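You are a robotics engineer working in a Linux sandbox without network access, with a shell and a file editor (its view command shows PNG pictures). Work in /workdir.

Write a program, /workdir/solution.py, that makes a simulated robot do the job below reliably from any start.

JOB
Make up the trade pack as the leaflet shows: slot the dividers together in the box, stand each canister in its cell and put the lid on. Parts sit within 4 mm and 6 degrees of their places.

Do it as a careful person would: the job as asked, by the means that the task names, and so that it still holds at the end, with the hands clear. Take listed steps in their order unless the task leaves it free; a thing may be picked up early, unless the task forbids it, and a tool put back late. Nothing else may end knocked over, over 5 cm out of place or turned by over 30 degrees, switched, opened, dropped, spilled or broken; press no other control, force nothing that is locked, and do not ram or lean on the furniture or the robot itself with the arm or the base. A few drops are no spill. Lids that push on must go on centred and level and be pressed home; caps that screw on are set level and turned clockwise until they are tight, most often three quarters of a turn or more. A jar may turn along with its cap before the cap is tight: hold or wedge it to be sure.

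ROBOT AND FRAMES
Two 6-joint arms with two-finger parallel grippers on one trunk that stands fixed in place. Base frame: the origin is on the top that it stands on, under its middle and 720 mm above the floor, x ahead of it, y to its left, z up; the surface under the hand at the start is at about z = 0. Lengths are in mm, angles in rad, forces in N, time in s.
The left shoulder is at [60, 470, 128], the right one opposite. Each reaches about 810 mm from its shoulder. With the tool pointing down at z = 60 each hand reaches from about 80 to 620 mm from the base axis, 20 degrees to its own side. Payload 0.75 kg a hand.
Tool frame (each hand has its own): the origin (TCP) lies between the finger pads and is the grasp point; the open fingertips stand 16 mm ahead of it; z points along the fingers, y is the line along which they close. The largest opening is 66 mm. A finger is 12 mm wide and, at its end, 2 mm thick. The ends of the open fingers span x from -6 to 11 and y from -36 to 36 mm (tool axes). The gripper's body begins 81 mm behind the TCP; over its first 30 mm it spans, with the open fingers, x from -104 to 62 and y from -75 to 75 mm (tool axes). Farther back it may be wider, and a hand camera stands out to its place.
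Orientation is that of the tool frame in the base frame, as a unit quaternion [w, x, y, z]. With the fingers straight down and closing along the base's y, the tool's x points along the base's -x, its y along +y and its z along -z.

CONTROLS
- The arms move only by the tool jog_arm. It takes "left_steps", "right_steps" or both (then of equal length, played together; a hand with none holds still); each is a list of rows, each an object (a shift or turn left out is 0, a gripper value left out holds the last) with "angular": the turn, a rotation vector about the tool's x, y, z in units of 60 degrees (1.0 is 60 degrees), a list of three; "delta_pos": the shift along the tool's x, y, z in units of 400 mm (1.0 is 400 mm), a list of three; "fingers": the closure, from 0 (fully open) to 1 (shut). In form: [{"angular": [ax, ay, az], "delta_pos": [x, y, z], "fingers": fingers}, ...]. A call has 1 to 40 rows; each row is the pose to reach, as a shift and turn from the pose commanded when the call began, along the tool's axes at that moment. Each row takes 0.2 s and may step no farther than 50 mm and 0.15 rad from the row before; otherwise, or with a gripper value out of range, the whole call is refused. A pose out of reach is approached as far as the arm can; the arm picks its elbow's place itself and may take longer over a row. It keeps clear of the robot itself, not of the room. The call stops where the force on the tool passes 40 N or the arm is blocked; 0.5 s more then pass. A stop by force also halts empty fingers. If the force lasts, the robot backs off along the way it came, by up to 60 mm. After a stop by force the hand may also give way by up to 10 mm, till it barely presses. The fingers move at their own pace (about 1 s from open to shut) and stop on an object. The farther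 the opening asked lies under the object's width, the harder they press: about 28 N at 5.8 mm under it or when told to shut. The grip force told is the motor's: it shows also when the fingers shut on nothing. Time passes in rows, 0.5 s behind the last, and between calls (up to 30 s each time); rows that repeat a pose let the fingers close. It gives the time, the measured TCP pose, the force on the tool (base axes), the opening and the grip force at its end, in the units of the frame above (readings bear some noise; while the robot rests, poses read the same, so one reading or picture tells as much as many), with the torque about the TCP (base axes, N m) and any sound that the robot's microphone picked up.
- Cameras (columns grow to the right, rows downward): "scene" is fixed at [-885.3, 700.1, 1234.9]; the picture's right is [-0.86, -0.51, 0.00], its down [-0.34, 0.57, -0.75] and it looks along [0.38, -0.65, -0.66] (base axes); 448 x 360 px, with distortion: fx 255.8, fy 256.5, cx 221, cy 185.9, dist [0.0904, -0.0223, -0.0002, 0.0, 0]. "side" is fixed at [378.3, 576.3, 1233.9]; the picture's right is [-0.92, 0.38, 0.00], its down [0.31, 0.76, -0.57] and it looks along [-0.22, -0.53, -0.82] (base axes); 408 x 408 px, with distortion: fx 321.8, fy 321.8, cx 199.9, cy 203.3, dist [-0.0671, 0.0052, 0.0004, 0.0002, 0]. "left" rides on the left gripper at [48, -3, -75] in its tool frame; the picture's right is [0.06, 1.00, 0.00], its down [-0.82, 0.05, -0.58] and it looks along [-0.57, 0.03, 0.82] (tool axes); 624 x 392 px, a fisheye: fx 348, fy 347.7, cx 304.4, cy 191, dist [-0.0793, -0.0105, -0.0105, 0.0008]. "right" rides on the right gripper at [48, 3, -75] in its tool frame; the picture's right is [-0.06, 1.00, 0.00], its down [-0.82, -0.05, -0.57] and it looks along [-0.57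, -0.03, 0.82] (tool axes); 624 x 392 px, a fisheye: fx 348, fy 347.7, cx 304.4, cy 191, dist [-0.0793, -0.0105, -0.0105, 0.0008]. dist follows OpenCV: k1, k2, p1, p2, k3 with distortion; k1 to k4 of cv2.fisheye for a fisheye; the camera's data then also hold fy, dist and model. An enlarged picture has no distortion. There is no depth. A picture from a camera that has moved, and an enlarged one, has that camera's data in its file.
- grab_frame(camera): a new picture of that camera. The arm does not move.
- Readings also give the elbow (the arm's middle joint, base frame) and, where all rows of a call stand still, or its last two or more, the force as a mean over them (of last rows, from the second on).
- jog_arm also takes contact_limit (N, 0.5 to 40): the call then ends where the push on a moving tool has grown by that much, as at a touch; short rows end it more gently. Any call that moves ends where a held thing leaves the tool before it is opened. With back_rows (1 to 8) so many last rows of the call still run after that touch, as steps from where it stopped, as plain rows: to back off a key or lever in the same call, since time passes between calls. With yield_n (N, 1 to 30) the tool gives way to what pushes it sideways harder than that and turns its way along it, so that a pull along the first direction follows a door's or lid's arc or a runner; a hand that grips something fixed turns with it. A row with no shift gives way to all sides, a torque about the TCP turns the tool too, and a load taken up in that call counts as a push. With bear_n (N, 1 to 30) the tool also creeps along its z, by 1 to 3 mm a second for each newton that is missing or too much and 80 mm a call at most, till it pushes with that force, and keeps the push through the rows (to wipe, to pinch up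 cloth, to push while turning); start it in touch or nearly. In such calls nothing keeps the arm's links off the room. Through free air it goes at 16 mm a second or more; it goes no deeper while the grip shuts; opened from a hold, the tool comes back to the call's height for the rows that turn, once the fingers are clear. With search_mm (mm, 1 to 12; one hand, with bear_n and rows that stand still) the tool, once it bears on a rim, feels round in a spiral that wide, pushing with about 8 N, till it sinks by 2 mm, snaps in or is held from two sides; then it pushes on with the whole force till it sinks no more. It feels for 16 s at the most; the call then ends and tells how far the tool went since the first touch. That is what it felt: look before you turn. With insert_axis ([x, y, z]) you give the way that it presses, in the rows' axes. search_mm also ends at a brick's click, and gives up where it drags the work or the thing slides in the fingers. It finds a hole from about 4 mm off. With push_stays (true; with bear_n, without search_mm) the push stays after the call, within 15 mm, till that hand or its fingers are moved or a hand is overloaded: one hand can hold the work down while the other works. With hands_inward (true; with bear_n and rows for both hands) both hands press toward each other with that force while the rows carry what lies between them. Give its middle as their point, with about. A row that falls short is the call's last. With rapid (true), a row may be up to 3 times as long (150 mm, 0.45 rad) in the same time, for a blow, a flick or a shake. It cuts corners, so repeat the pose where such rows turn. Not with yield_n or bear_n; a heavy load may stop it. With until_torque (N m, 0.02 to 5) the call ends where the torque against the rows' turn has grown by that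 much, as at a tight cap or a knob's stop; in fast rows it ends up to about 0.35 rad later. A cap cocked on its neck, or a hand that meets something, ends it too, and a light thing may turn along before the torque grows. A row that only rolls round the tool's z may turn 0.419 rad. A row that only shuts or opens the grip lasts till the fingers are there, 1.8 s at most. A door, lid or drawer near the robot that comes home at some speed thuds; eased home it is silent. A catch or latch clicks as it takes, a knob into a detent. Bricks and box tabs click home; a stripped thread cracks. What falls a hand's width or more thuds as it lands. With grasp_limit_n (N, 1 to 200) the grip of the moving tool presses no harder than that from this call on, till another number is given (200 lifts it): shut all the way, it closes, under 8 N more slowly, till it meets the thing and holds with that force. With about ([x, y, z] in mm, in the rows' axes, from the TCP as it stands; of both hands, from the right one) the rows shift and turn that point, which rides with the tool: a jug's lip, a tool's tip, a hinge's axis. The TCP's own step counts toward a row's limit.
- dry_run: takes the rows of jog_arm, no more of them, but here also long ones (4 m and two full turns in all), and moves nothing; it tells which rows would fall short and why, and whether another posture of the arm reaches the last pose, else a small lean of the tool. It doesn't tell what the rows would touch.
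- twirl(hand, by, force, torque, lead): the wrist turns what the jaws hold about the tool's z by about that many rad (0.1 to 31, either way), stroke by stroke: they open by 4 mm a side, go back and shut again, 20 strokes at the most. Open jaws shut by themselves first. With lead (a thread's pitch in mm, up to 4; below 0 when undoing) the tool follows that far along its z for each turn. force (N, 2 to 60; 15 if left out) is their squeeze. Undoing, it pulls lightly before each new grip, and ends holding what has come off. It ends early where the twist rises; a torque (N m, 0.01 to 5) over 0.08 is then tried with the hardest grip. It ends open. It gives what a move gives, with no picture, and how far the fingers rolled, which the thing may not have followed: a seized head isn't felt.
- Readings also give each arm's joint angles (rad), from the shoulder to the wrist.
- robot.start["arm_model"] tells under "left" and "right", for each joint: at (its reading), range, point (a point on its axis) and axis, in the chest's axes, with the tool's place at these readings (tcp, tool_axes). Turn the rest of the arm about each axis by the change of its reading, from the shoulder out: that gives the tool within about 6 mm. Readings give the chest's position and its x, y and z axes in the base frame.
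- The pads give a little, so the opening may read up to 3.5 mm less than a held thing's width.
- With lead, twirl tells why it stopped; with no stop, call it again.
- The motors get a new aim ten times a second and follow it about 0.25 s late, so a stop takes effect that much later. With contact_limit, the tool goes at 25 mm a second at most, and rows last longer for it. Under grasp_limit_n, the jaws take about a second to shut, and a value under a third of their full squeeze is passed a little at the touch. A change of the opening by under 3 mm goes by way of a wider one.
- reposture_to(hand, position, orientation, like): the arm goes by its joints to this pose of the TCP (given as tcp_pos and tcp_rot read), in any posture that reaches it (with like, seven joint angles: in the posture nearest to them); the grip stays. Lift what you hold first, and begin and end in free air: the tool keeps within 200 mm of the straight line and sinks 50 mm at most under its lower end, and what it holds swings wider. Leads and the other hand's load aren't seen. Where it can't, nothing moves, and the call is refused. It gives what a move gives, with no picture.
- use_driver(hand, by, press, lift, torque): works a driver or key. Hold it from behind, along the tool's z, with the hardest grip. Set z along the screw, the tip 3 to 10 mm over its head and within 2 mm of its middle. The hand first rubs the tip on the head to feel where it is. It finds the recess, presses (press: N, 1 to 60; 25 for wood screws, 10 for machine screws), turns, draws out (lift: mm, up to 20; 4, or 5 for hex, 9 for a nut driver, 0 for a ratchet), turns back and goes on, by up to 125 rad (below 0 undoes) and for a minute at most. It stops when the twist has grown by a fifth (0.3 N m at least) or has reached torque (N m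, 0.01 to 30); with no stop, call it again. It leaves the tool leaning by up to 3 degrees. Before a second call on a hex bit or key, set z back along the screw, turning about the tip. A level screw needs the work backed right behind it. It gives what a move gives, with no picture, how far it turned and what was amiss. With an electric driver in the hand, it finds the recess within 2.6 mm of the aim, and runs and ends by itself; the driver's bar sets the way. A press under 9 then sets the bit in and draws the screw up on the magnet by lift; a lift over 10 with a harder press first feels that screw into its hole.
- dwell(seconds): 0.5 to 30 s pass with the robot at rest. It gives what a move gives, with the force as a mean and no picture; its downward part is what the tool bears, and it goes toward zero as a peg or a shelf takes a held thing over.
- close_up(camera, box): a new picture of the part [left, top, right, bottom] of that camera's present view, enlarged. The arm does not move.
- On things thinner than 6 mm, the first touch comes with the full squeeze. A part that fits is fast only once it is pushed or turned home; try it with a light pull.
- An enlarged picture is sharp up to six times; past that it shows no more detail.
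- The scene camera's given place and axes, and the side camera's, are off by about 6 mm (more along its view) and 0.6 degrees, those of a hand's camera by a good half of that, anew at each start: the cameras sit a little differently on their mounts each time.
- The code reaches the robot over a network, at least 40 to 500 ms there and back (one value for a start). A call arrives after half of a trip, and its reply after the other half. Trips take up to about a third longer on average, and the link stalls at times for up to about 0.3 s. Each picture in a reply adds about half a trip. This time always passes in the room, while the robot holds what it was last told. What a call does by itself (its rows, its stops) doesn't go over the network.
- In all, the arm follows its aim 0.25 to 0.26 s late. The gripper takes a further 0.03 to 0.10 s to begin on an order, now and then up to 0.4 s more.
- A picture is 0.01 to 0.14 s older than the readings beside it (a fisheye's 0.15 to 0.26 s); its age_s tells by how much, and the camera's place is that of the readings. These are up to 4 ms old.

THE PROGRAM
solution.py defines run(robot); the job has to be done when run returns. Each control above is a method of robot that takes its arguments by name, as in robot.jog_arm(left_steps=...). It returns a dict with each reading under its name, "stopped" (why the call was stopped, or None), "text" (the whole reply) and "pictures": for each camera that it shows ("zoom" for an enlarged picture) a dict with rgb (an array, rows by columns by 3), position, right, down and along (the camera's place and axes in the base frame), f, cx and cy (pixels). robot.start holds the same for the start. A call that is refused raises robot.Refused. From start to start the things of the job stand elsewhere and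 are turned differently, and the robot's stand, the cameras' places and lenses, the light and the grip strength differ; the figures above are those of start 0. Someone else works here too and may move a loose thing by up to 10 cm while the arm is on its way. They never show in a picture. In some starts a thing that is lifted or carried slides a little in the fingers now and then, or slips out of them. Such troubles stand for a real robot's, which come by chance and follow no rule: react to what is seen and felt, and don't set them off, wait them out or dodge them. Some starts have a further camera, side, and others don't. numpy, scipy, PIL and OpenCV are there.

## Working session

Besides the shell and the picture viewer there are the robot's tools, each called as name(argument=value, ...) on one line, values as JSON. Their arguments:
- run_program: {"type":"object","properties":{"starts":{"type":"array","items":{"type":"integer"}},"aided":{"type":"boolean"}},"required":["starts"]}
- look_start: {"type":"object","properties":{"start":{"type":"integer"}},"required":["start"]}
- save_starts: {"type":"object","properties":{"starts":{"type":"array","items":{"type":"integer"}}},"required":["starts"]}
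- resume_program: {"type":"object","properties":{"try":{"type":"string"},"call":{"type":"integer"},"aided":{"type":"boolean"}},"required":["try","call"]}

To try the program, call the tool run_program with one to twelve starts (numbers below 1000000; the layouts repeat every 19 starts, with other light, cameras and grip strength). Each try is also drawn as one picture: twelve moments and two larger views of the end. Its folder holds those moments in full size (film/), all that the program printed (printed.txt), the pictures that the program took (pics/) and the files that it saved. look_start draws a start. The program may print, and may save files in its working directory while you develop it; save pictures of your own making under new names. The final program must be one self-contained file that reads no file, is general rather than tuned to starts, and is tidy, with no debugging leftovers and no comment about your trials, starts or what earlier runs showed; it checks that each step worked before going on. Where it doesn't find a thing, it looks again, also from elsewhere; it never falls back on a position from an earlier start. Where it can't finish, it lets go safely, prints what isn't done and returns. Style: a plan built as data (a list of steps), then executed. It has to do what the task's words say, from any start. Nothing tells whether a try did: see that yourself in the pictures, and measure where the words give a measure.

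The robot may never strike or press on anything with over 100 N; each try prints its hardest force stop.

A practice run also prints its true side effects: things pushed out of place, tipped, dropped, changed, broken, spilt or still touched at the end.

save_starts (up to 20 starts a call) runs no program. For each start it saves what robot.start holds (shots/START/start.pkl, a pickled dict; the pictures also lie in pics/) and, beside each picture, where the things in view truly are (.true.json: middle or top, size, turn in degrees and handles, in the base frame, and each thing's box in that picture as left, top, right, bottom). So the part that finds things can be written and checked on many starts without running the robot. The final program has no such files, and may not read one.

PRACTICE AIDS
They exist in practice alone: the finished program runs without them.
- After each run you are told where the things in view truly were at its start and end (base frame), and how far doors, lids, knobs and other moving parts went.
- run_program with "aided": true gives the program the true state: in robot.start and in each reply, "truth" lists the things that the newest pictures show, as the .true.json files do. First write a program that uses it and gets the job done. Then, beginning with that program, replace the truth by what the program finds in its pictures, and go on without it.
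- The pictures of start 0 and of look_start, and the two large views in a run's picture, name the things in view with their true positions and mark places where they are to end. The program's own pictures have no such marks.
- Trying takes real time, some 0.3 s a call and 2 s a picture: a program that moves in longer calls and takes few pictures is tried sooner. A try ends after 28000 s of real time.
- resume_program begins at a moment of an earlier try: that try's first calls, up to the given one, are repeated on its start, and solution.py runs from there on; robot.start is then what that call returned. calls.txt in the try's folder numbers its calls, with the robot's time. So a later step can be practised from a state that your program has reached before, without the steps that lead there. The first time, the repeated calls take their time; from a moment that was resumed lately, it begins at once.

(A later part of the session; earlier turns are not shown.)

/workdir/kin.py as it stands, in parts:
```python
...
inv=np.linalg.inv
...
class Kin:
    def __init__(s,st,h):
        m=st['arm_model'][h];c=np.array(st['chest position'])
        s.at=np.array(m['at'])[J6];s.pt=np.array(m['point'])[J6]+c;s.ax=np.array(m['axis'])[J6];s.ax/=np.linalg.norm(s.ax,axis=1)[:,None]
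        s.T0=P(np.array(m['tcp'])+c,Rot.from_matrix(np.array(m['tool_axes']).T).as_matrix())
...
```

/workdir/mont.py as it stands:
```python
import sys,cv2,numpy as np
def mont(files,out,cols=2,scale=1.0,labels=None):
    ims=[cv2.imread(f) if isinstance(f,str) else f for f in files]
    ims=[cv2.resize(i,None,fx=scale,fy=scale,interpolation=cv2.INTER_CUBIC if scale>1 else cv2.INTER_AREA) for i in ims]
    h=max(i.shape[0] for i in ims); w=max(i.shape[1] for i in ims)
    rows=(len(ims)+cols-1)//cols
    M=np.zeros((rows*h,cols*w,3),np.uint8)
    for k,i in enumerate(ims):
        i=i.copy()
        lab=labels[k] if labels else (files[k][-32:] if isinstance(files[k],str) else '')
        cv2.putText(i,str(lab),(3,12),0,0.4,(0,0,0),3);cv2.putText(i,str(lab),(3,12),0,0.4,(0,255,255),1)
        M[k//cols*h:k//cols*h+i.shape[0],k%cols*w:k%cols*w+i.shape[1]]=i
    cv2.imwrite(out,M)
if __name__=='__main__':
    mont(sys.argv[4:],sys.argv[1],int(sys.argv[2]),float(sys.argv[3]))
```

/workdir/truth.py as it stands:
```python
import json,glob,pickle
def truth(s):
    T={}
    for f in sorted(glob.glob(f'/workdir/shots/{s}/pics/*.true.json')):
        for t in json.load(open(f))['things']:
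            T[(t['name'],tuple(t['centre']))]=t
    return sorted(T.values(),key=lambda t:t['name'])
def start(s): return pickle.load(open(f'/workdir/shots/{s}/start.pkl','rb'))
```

View /workdir/v/a.png

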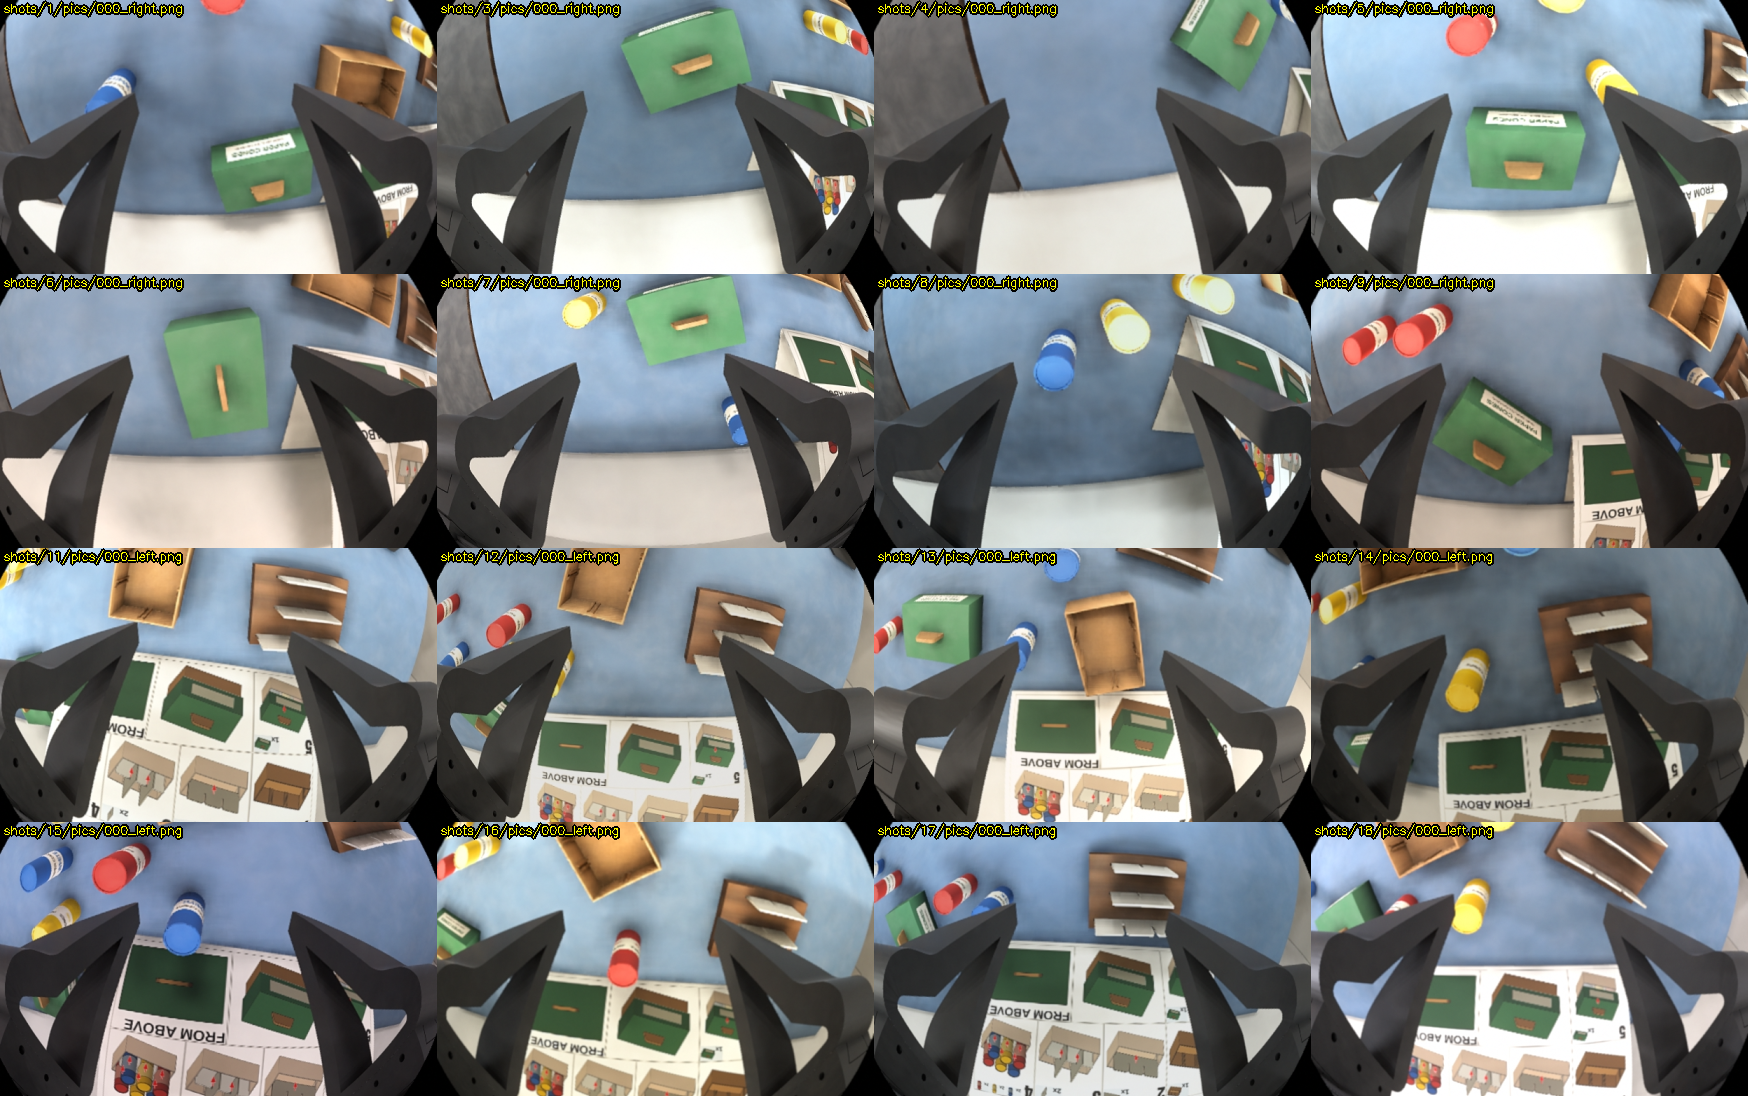

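View /workdir/v/b.png

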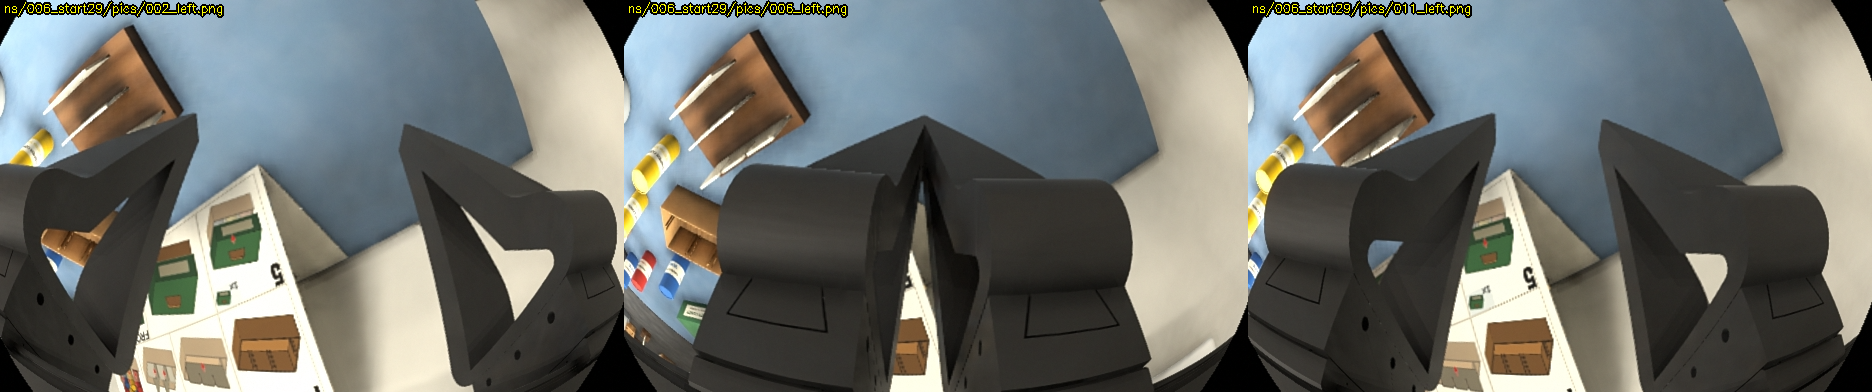

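```bash
mkdir -p /workdir/src; cd /workdir/src; cat > 10_geometry.py <<'E'
import itertools

import cv2
import numpy as np
from numpy.linalg import inv, norm
from scipy.spatial import ConvexHull
from scipy.spatial.transform import Rotation


# ---------------------------------------------------------------- poses (4 x 4, mm)

DEG = np.pi / 180


def pose(position=(0, 0, 0), rotation=None):
    T = np.eye(4)
    T[:3, 3] = position
    if rotation is not None:
        T[:3, :3] = rotation
    return T


def turn(vector):
    return cv2.Rodrigues(np.asarray(vector, float))[0]


def turn_vector(R):
    return Rotation.from_matrix(R).as_rotvec()


def from_twist(twist):
    return pose(twist[:3], turn(twist[3:]))


def to_twist(T):
    return np.r_[T[:3, 3], turn_vector(T[:3, :3])]


def flat(x=0.0, y=0.0, z=0.0, yaw=0.0):
    return pose((x, y, z), turn((0, 0, yaw)))


def yaw_of(T):
    return np.arctan2(T[1, 0], T[0, 0])


def tilt_of(T):
    return np.arccos(np.clip(T[2, 2], -1, 1))


def raised(T, height):
    return pose((0, 0, height)) @ T


def apply(T, points):
    return np.asarray(points, float) @ T[:3, :3].T + T[:3, 3]


def between(A, B, share):
    return A @ from_twist(to_twist(inv(A) @ B) * share)


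def wrap(angle, period=2 * np.pi):
    return (angle + period / 2) % period - period / 2


def unit(v):
    return v / np.maximum(norm(v, axis=-1, keepdims=True), 1e-12)


def ramp(x, zero, one):
    return np.clip((x - zero) / (one - zero), 0, 1)


def grid(*axes):
    return np.stack(np.meshgrid(*axes, indexing="ij"), -1).reshape(-1, len(axes)).astype(float)


def pointing(heading, lean=0.0):
    """Tool axes with the fingers down, the camera facing heading, and the fingers leant that way."""
    return turn((0, 0, heading)) @ turn((0, -lean, 0)) @ np.diag([-1.0, 1.0, -1.0])


class Frame:
    """A pose that rides on another one, or on the table if it has no parent."""

    def __init__(self, local=None, parent=None):
        self.local = np.eye(4) if local is None else local
        self.parent = parent

    @property
    def pose(self):
        return self.local if self.parent is None else self.parent.pose @ self.local

    def chain(self):
        return [self] + (self.parent.chain() if self.parent else [])

    def attach(self, parent):
        self.local = self.pose if parent is None else inv(parent.pose) @ self.pose
        self.parent = parent


class Solid:
    """The convex hull of some corners."""

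    def __init__(self, corners):
        self.corners = np.asarray(corners, float)
        planes = np.unique(ConvexHull(self.corners).equations.round(5), axis=0)
        self.normals, self.offsets = planes[:, :3], planes[:, 3]

    def depth(self, origin, rays, grow=0.0):
        """How far along each ray the solid begins; infinite for a miss."""
        height = self.normals @ origin + self.offsets - grow
        rate = rays @ self.normals.T
        rate[np.abs(rate) < 1e-9] = 1e-9
        t = -height / rate
        enter = np.where(rate < 0, t, 0).max(1)
        leave = np.where(rate > 0, t, np.inf).min(1)
        return np.where(enter < leave, enter, np.inf)

    def distance(self, points):
        """A lower bound on each point's distance; negative inside."""
        return (points @ self.normals.T + self.offsets).max(-1)


def block(x, y, z):
    return Solid(grid(x, y, z))


def circle(radius, z, count):
    a = np.arange(count) * 2 * np.pi / count
    return np.c_[radius * np.cos(a), radius * np.sin(a), np.full(count, z)]


def drum(radius, bottom, top, sides=16):
    return Solid(np.r_[circle(radius, bottom, sides), circle(radius, top, sides)])
E
cat > 20_shapes.py <<'E'


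# ---------------------------------------------------------------- the things' shapes

BOX = (138.0, 93.0, 58.0)
WALL = 2.5
FLOOR = 3.0
LID = (146.0, 101.0, 60.0)
HANDLE = (50.0, 6.0, 84.0)
RACK = (150.0, 120.0, 24.0)
RACK_FLOOR = 6.0
PITCH = 45.0
LONG, SHORT, CARD, DIVIDER_TOP = 131.0, 86.0, 3.0, 68.0
RADIUS, CANISTER_TOP, BAND = 19.0, 94.0, (25.0, 57.0)
LEAFLET = (420.0, 193.0, 265.0)
LEAFLET_RIDGE = 35.0


def loop(points):
    return list(zip(points, np.roll(points, -1, 0)))


def rectangle(length, width, z):
    return np.array([(i * length / 2, j * width / 2, z) for i, j in ((1, 1), (-1, 1), (-1, -1), (1, -1))])


def cuboid_lines(length, width, height):
    foot, top = rectangle(length, width, 0), rectangle(length, width, height)
    return loop(foot) + loop(top) + list(zip(foot, top))


def cuboid(length, width, top, bottom=0.0):
    return Solid(np.r_[rectangle(length, width, bottom), rectangle(length, width, top)])


def spread(lines, step):
    """Points along lines, with the lines' directions."""
    points, directions = [np.zeros((0, 3))], [np.zeros((0, 3))]
    for a, b in np.asarray(lines, float):
        count = max(1, round(norm(b - a) / step))
        points.append(a + np.outer((np.arange(count) + 0.5) / count, b - a))
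        directions.append(np.tile(unit(b - a), (count, 1)))
    return np.concatenate(points), np.concatenate(directions)


class Body(Frame):
    """A rigid thing: solids that hide and obstruct, and lines that show as edges. Its origin is under its middle."""

    def __init__(self, name, colour, solids, lines=(), blur=0.0):
        super().__init__()
        self.name, self.colour, self.solids, self.lines = name, colour, solids, lines
        self.blur = blur
        self.corners = np.concatenate([s.corners for s in solids])
        self.middle = (self.corners.min(0) + self.corners.max(0)) / 2
        self.reach = norm(self.corners - self.middle, axis=1).max()

    @property
    def centre(self):
        return apply(self.pose, self.middle)

    def edges(self, eye, step):
        return spread(self.lines, step)

    def depth(self, origin, rays, grow=0.0):
        back = inv(self.pose)
        origin, rays = apply(back, origin), rays @ back[:3, :3].T
        depth = np.full(len(rays), np.inf)
        near = norm(np.cross(rays, self.middle - origin), axis=1) < self.reach + 2 * abs(grow)
        if near.any():
            depth[near] = np.min([s.depth(origin, rays[near], grow) for s in self.solids], 0)
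        return depth

    def distance(self, points):
        points = apply(inv(self.pose), points)
        return np.min([s.distance(points) for s in self.solids], 0)


class Canister(Body):
    def __init__(self, name, colour):
        super().__init__(name, colour, [drum(RADIUS, 0, CANISTER_TOP, 20)])

    def edges(self, eye, step):
        heading = np.arctan2(eye[1], eye[0])
        half = np.arccos(min(1.0, RADIUS / max(norm(eye[:2]), 1e-6)))
        sides = [RADIUS * np.array([np.cos(a), np.sin(a)]) for a in (heading - half, heading + half) if half]
        points, directions = spread([((*s, 3), (*s, CANISTER_TOP - 3)) for s in sides], step)
        count = max(12, round(2 * np.pi * RADIUS / step))
        rings = np.concatenate([circle(RADIUS, z, count) for z in (0, *BAND, CANISTER_TOP)])
        return np.r_[points, rings], np.r_[directions, unit(np.cross((0, 0, 1), rings))]


def make_box():
    x, y, z = BOX[0] / 2, BOX[1] / 2, BOX[2]
    walls = [block((-x, x), (s * y, s * (y - WALL)), (0, z)) for s in (1, -1)]
    walls += [block((s * x, s * (x - WALL)), (-y, y), (0, z)) for s in (1, -1)]
    lines = cuboid_lines(*BOX) + loop(rectangle(BOX[0] - 2 * WALL, BOX[1] - 2 * WALL, z))
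    return Body("box", "brown", walls + [cuboid(*BOX[:2], FLOOR)], lines)


def make_lid():
    return Body("lid", "green", [cuboid(*LID), cuboid(*HANDLE, LID[2])], cuboid_lines(*LID))


def make_rack():
    return Body("rack", "brown", [cuboid(*RACK)], cuboid_lines(*RACK))


def make_divider(name, length):
    return Body(name, "white", [cuboid(length, CARD, DIVIDER_TOP)], cuboid_lines(length, CARD, DIVIDER_TOP))


def make_leaflet():
    foot = rectangle(*LEAFLET[:2], 0)
    ridge = np.c_[foot[:, 0], np.full(4, LEAFLET_RIDGE), np.full(4, LEAFLET[2])]
    lines = [(foot[2], foot[3]), (ridge[2], ridge[3])] + list(zip(foot, ridge))
    return Body("leaflet", "white", [Solid(np.r_[foot, ridge[:2]])], lines)
E
cat > 30_vision.py <<'E'


# ---------------------------------------------------------------- pictures

TABLE_TINT = np.array([0.64, 0.81, 1.0])


def hue_saturation_value(rgb):
    return cv2.split(cv2.cvtColor(np.asarray(rgb, np.float32) / 255, cv2.COLOR_RGB2HSV))


def white_balance(rgb):
    """Gains that give the table its usual tint, or None where too little of it shows."""
    hue, saturation, value = hue_saturation_value(rgb)
    table = (abs(hue - 215) < 30) & (saturation > 0.12) & (value > 0.3) & (value < 0.95)
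    if table.mean() < 0.08:
        return None
    pixels = rgb[table].astype(float)
    gains = TABLE_TINT / np.median(pixels / pixels[:, 2:], 0)
    return gains / gains.mean()


def colour_maps(rgb):
    """For each colour, how much each pixel looks like it (0 to 1)."""
    hue, saturation, value = hue_saturation_value(rgb)

    def tint(middle, full, none):
        return ramp(abs(wrap(hue - middle, 360)), none, full) * ramp(value, 0.05, 0.1)

    return {
        "brown": tint(27, 12, 17) * ramp(saturation, 0.2, 0.32),
        "green": tint(135, 35, 50) * ramp(saturation, 0.12, 0.22),
        "red": tint(-2, 11, 16) * ramp(saturation, 0.25, 0.4),
        "yellow": tint(54, 11, 17) * np.maximum(ramp(saturation, 0.3, 0.45),
                                                ramp(saturation, 0.1, 0.2) * ramp(value, 0.85, 0.95)),
        "blue": tint(214, 16, 26) * ramp(saturation, 0.47, 0.57),
        "white": np.where(abs(hue - 215) < 50, ramp(saturation, 0.2, 0.12),
                          ramp(saturation, 0.34, 0.24)) * ramp(value, 0.22, 0.36),
    }


class View(Frame):
    """A picture, and the frame of its camera (x right, y down, z along the view)."""

    def __init__(self, picture, local, parent=None, gains=1.0):
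        super().__init__(local, parent)
        self.rgb = cv2.GaussianBlur(picture["rgb"].astype(np.float32), (0, 0), 0.8)
        self.size = np.array(self.rgb.shape[1::-1])
        self.focal = np.array([picture["f"], picture.get("fy", picture["f"])])
        self.principal = np.array([picture["cx"], picture["cy"]]) - PIXEL_CENTRE
        self.model, self.dist = picture.get("model"), picture.get("dist")
        self.colours = colour_maps(self.rgb * gains)

    def project(self, points):
        p = apply(inv(self.pose), points)
        across = np.maximum(norm(p[..., :2], axis=-1), 1e-9)
        angle = np.arctan2(across, p[..., 2])
        if self.model == "fisheye":
            radius = angle * np.polyval([*self.dist[::-1], 1], angle ** 2)
        else:
            radius = np.tan(np.minimum(angle, 1.2))
            if self.dist is not None:
                radius = radius * np.polyval([self.dist[1], self.dist[0], 1], radius ** 2)
        radius = np.where(angle < 1.0, radius, 10.0)
        return p[..., :2] * (radius / across)[..., None] * self.focal + self.principal

    def inside(self, pixels, margin=4):
        return ((pixels >= margin) & (pixels <= self.size - 1 - margin)).all(-1)

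    @staticmethod
    def sample(image, pixels):
        pixels = pixels.astype(np.float32)
        return cv2.remap(image, pixels[..., 0], pixels[..., 1], cv2.INTER_LINEAR, borderMode=cv2.BORDER_REPLICATE)


PIXEL_CENTRE = 0.0


class Outline:
    """The edge points of a body that a view should show, and the edges that it does show near each."""

    def __init__(self, view, body, scene, span):
        self.view, self.body = view, body
        T, eye = body.pose, view.pose[:3, 3]
        scale = norm(body.centre - eye) / view.focal[0]
        local, directions = body.edges(apply(inv(T), eye), max(2.0, 6 * scale))
        points, directions = apply(T, local), directions @ T[:3, :3].T
        pixels = view.project(points)
        self.total = len(points)
        rays, distance = unit(points - eye), norm(points - eye, axis=1)
        sideways = np.cross(rays, directions)
        keep = view.inside(pixels) & (norm(sideways, axis=1) > 0.15)
        keep[keep] = body.depth(eye, rays[keep], -0.2) > distance[keep]
        local, points, directions, pixels, rays, distance, sideways = (
            a[keep] for a in (local, points, directions, pixels, rays, distance, sideways))
        self.count = len(local)
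        if not self.count:
            return

        sideways = unit(sideways) * max(2.5 / view.focal[0], 0.8 / distance.mean())
        flanks = unit(np.r_[rays - sideways, rays + sideways])
        depths = np.array([b.depth(eye, flanks, 0.0 if b is body else b.blur) for b in scene]).reshape(len(scene), 2, -1)
        own = np.array([b is body for b in scene])
        alike = np.array([b.colour == body.colour for b in scene])
        hidden = (depths[~own] < distance).any((0, 1))
        filled = np.isfinite(depths.min(0))
        on_body = own[depths.argmin(0)] & filled
        on_colour = alike[depths.argmin(0)] & filled
        keep = ~hidden & on_body.any(0)
        self.count = int(keep.sum())
        if not self.count:
            return

        along = unit(view.project(points + 0.1 * directions) - pixels)
        normals = np.c_[-along[:, 1], along[:, 0]]
        outward = view.project(points + sideways) - pixels
        normals *= (np.sign((normals * outward).sum(1)) * np.where(on_body[0], 1, -1))[:, None]
        self.local, self.pixels, self.normals = local[keep], pixels[keep], normals[keep]
        self.border = (on_colour[0] != on_colour[1])[keep]
        self.scan(span)

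    def scan(self, span):
        """Rates every step in the picture within span pixels across each edge point."""
        steps = np.arange(-span - 3, span + 4)
        lines = self.pixels[:, None] + steps[None, :, None] * self.normals[:, None]
        rgb = View.sample(self.view.rgb, lines)
        colour = View.sample(self.view.colours[self.body.colour], lines)
        slope = norm(rgb[:, 2:] - rgb[:, :-2], axis=2) / 2
        before, here, after = slope[:, 1:-3], slope[:, 2:-2], slope[:, 3:-1]
        peak = (here >= before) & (here > after) & self.view.inside(lines[:, 3:-3], 2)
        self.places = steps[3:-3] + np.clip((before - after) / np.minimum(2 * (before + after - 2 * here), -1e-6), -0.5, 0.5)
        self.drop = np.clip(colour[:, :-6] - colour[:, 6:], 0, 1)
        self.strength = peak * ramp(here, 1.5, 8.0)
        self.rating = self.strength * np.where(self.border[:, None], 0.25 + 0.75 * self.drop, 0.4)

    def best_shift(self, span):
        """Where each point's edge is expected, from the shift in the picture that suits the whole outline best."""
        rating = cv2.GaussianBlur(self.rating.astype(np.float32), (9, 1), 1.8)
        shifts = grid(*[np.arange(-span, span + 1, 2)] * 2)
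        shifts = shifts[norm(shifts, axis=1) <= span]
        across = shifts @ self.normals.T
        votes = rating[np.arange(self.count), np.round(across).astype(int) + span].sum(1)
        return across[np.argmax(votes * (1 - 0.25 * (norm(shifts, axis=1) / span) ** 2))]

    def offsets(self):
        """How far each point has moved across its edge since the scan, its place, and the rate of that."""
        points = apply(self.body.pose, self.local)
        pixels = self.view.project(points + np.r_[np.zeros((1, 3)), 0.05 * np.eye(3)][:, None])
        across = ((pixels - self.pixels) * self.normals).sum(-1)
        return across[0], points, (across[1:] - across[0]).T / 0.05

    def match(self, expected, width):
        weights = self.rating * np.exp(-0.5 * ((self.places - expected[:, None]) / width) ** 2)
        best = np.arange(self.count), weights.argmax(1)
        return self.places[best], weights[best]

    def support(self):
        """How many of the border points are borne out by the picture, and how many there are."""
        near = abs(self.places - self.offsets()[0][:, None]) < 1.6
        good = (near * self.strength * (0.4 + 0.6 * ramp(self.drop, 0.1, 0.5))).max(1)
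        return np.array([good[self.border].sum(), self.border.sum()])


def slack(shift, angle, lift=None, tilt=None):
    """How far a frame may plausibly be off, along and about its own axes (mm, degrees)."""
    lift, tilt = shift if lift is None else lift, angle if tilt is None else tilt
    return np.maximum([shift, shift, lift, tilt * DEG, tilt * DEG, angle * DEG], 1e-5)


class Fit:
    """Moves the loose frames (frame: slack) until the bodies' outlines lie on the edges in the views."""

    NOISE = 1.0

    def __init__(self, views, bodies, scene, loose, span=24):
        self.frames = list(loose)
        self.priors = [f.local for f in self.frames]
        self.prior_weight = np.concatenate([loose[f] for f in self.frames]) ** -2.0
        self.information = np.diag(self.prior_weight)
        for reach, widths in ((span, (4, 3, 3)), (10, (3, 2, 2, 1.5)), (4, (1.5, 1, 1, 0.8))):
            outlines = [Outline(v, b, scene, reach) for v in views for b in bodies]
            self.outlines = [o for o in outlines if o.count >= 6]
            for k, width in enumerate(widths):
                self.improve(width, reach if k == 0 and reach > 10 else 0)

    def improve(self, width, span):
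        information = np.diag(self.prior_weight)
        pull = -self.prior_weight * np.concatenate([to_twist(inv(p) @ f.local) for p, f in zip(self.priors, self.frames)])
        for outline in self.outlines:
            now, points, rate = outline.offsets()
            wanted, weight = outline.match(outline.best_shift(span) if span else now, width)
            J = self.rows(outline.body, outline.view, points, rate)
            weight = weight / self.NOISE ** 2
            information += J.T @ (J * weight[:, None])
            pull += J.T @ (weight * (wanted - now))
        self.information = information
        for frame, twist in zip(self.frames, np.linalg.solve(information, pull).reshape(-1, 6)):
            frame.local = frame.local @ from_twist(twist)

    def rows(self, body, reference, points, directions):
        """How points of body move along directions, as seen from reference, when the loose frames move."""
        J = np.zeros((len(points), 6 * len(self.frames)))
        for k, frame in enumerate(self.frames):
            sign = (frame in body.chain()) - (frame in reference.chain())
            if sign:
                T = frame.pose
                J[:, 6 * k:6 * k + 3] = sign * directions @ T[:3, :3]
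                J[:, 6 * k + 3:6 * k + 6] = sign * np.cross(points - T[:3, 3], directions) @ T[:3, :3]
        return J

    def support(self, body=None, view=None):
        """The share of the expected border that was found, and the number of its points."""
        found, expected = sum((o.support() for o in self.outlines
                               if body in (None, o.body) and view in (None, o.view)), np.zeros(2))
        return found / max(expected, 1), int(expected)

    def doubt(self, body, reference):
        """The largest standard error (mm) of the body's corners as seen from reference."""
        points = np.repeat(apply(body.pose, body.corners), 3, 0)
        J = self.rows(body, reference, points, np.tile(np.eye(3), (len(body.corners), 1)))
        return np.sqrt((J @ inv(self.information) * J).sum(1).max())
E
cd ..; cat > dev.py <<'E'
import glob,pickle,sys,time
for f in sorted(glob.glob('/workdir/src/[0-8]*.py')): exec(compile(open(f).read(),f,'exec'))
from truth import *
from mont import mont
np.set_printoptions(precision=2,suppress=True,linewidth=200)
def cam_pose(p): return pose(p['position'],Rotation.from_matrix(np.array([p['right'],p['down'],p['along']]).T).as_matrix())
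def true_bodies(T):
    B=[]
    for t in T:
        n=t['name']
        b={'trade box':make_box,'trade box lid':make_lid,'divider rack':make_rack,'leaflet':make_leaflet,'long divider':lambda:make_divider(n,LONG),'short divider':lambda:make_divider(n,SHORT)}.get(n,lambda:Canister(n,n.split()[0]))()
        b.local=flat(*t['centre'][:2],t['foot_top_z'][0],t['yaw']*DEG);B.append(b)
    return B
def draw(view,bodies,scene,k=2):
    im=cv2.resize(view.rgb[...,::-1].clip(0,255).astype(np.uint8),None,fx=k,fy=k,interpolation=cv2.INTER_CUBIC)
    for b in bodies:
        o=Outline(view,b,scene,4)
        if not o.count: continue
        pl,w=o.match(np.zeros(o.count),1.)
        for p,ww,bd in zip(o.pixels,w,o.border):
            cv2.circle(im,tuple(np.round(((p+.5)*k-.5)*16).astype(int)),20,((0,255,0) if bd else (255,255,0)) if ww>.12 else (255,0,255),-1,cv2.LINE_AA,4)
    return im
def rectify(view,T,xr,yr,s=6):
    xs=np.arange(xr[0],xr[1],1/s);ys=np.arange(yr[1],yr[0],-1/s)
    P=np.stack([*np.meshgrid(xs,ys),np.zeros((len(ys),len(xs)))],-1)
    im=View.sample(view.rgb,view.project(apply(T,P)))[...,::-1].clip(0,255).astype(np.uint8).copy()
    for x in range(int(np.ceil(xr[0]/5))*5,int(xr[1]),5):
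        for y in range(int(np.ceil(yr[0]/5))*5,int(yr[1]),5):
            u,v=round((x-xr[0])*s),round((yr[1]-y)*s);cv2.circle(im,(u,v),1 if x%10==0 and y%10==0 else 0,(0,0,255),-1)
            if x%10==0 and y==0: cv2.putText(im,str(x),(u,v),0,.35,(0,255,255))
            if y%10==0 and x==0: cv2.putText(im,str(y),(u,v),0,.35,(0,255,255))
    return im
def load_pic(path):
    import json
    p=json.load(open(path+'.json'));p['rgb']=cv2.imread(path+'.png')[...,::-1].copy();return p
E
cat > an2.py <<'E'
from dev import *
B=true_bodies(truth(10));N={b.name:b for b in B}
ims=[];R=[]
def XZ(y): return pose((0,y,0),turn((np.pi/2,0,0)))
for name,main in (('015_zoom','rack'),('022_left','box'),('028_zoom','lid'),('035_right','box'),('009_left','leaflet'),('032_right','lid')):
    p=load_pic('runs/004_start10/pics/'+name);v=View(p,cam_pose(p));T0=v.local
    t=time.time();f=Fit([v],B,B,{v:slack(10,3)},span=int(p['f']*.12));
    print(name,time.time()-t,to_twist(inv(T0)@v.local)*[1,1,1,57.3,57.3,57.3],f.support(N[main]))
    ims.append(draw(v,B,B,1))
    if name=='015_zoom': R.append(rectify(v,N['rack'].pose@XZ(-46.5)@pose((0,6,0)),(-55,55),(0,75)));R.append(rectify(v,N['rack'].pose@XZ(43.5)@pose((0,6,0)),(-75,75),(0,75)))
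    if name=='028_zoom': R.append(rectify(v,N['lid'].pose@XZ(-50.5),(-78,78),(-5,70)));R.append(rectify(v,N['lid'].pose@XZ(-3),(-40,40),(-1,95)))
mont(ims,'v/a.png',3);mont(R,'v/b.png',2)
E
python3 an2.py
```

```text
015_zoom 0.228468656539917 [-2.18 -0.34  1.52  0.35 -1.22 -0.5 ] (np.float64(0.9607142493838355), 168)
022_left 0.17700648307800293 [-3.53 -0.41  4.39 -1.74  0.02  0.45] (np.float64(0.8544484294911541), 189)
028_zoom 0.09458065032958984 [ 1.52 10.93 -1.4  -2.61  0.64 -2.62] (np.float64(0.7101879251414331), 290)
035_right 0.11478829383850098 [-4.84  8.53 -3.87  3.1   0.92 -1.23] (np.float64(0.9083333333333333), 120)
009_left 0.07327771186828613 [ 1.49  1.31  1.45  0.34 -1.19 -0.72] (np.float64(0.4829517946404926), 236)
032_right 0.1208486557006836 [-4.57 10.6  -5.45  1.97  3.59  0.42] (np.float64(0.7711122108228279), 132)
```

View /workdir/v/a.png

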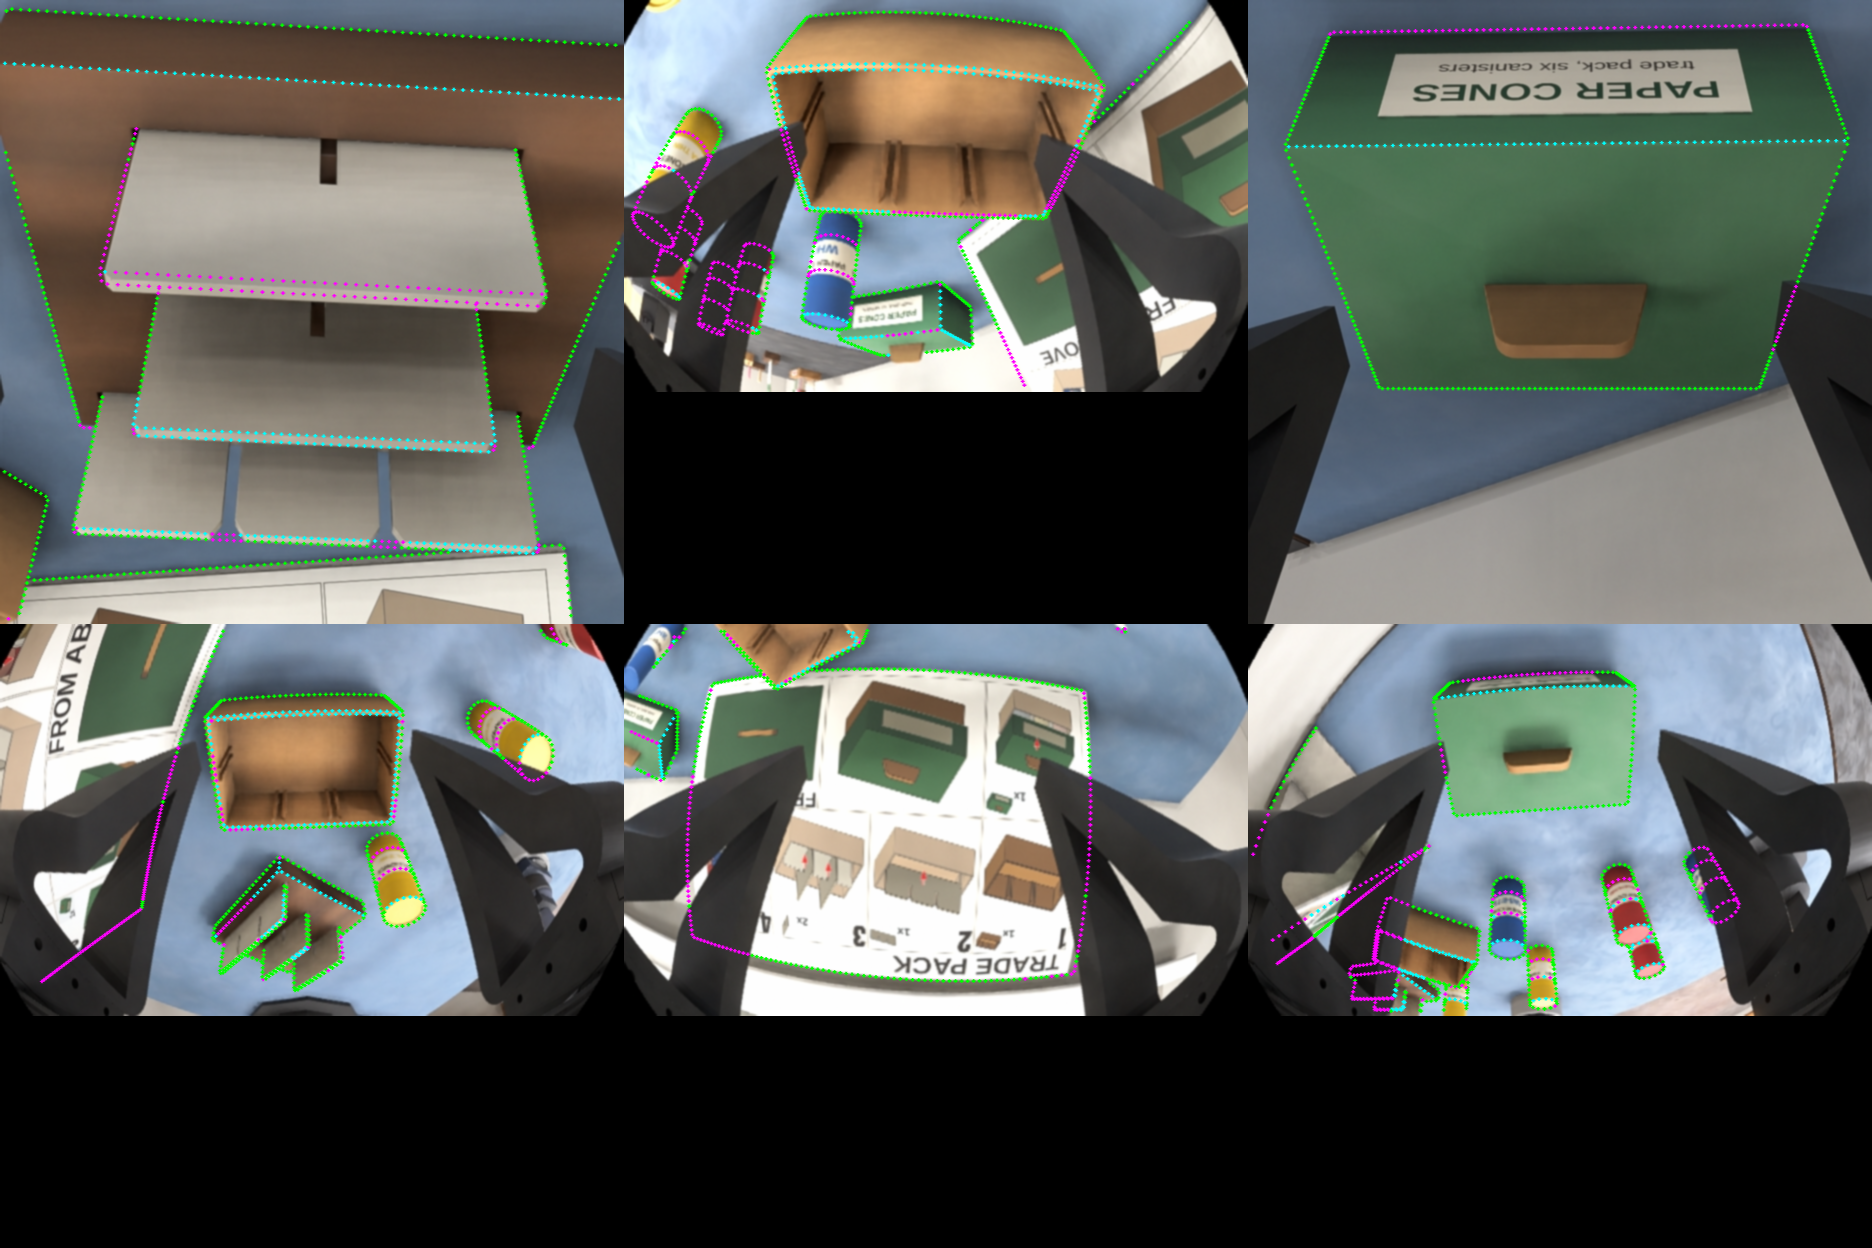

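```bash
cd /workdir; cat > an3.py <<'E'
import dev
from dev import *
def cost(f,name):
    c=0;n=0
    for o in f.outlines:
        if name in o.body.name:
            now=o.offsets()[0];pl,w=o.match(now,.7);c+=w.sum();n+=o.count
    return c,n
pics=[load_pic('runs/004_start10/pics/'+n) for n in ('028_zoom','032_right','027_right','022_left','035_right','004_zoom','014_left','023_zoom','009_left','003_left')]
V=[View(p,cam_pose(p)) for p in pics]
B=true_bodies(truth(10))
for v in V: Fit([v],B,B,{v:slack(10,3)},span=int(v.focal[0]*.12))
def test(name):
    B=true_bodies(truth(10));tot=np.zeros(2)
    for v in V:
        T=v.local;f=Fit([v],B,B,{v:slack(10,3),**{b:slack(.5,.5,0,0) for b in B}},span=10);v.local=T;tot+=cost(f,name)
    return round(tot[0]/tot[1],3)
for h in (55,56,57,58,59,60): dev.LID=(146,101,h);print('lid',h,test('lid'))
dev.LID=(146,101,58)
for d in (-1,-.5,0,.5): dev.LID=(146+d,101+d,58);print('lidw',d,test('lid'))
for w in (1.5,2,2.5,3,3.5): dev.WALL=w;print('wall',w,test('box'))
dev.WALL=2.5
for d in (-1,-.5,0,.5): dev.BOX=(138+d,93+d,58);print('boxw',d,test('box'))
for b in range(26,33): dev.BAND=(b,b);print('band',b,test('canister'))
for b in range(58,64): dev.BAND=(b,b);print('band',b,test('canister'))
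E
python3 an3.py | tr '\n' ';'
```

```text
lid 55 0.209;lid 56 0.218;lid 57 0.234;lid 58 0.263;lid 59 0.321;lid 60 0.47;lidw -1 0.195;lidw -0.5 0.218;lidw 0 0.263;lidw 0.5 0.221;wall 1.5 0.267;wall 2 0.239;wall 2.5 0.226;wall 3 0.227;wall 3.5 0.218;boxw -1 0.244;boxw -0.5 0.235;boxw 0 0.226;boxw 0.5 0.221;band 26 0.265;band 27 0.269;band 28 0.292;band 29 0.304;band 30 0.304;band 31 0.288;band 32 0.272;band 58 0.304;band 59 0.329;band 60 0.351;band 61 0.339;band 62 0.316;band 63 0.303;
```

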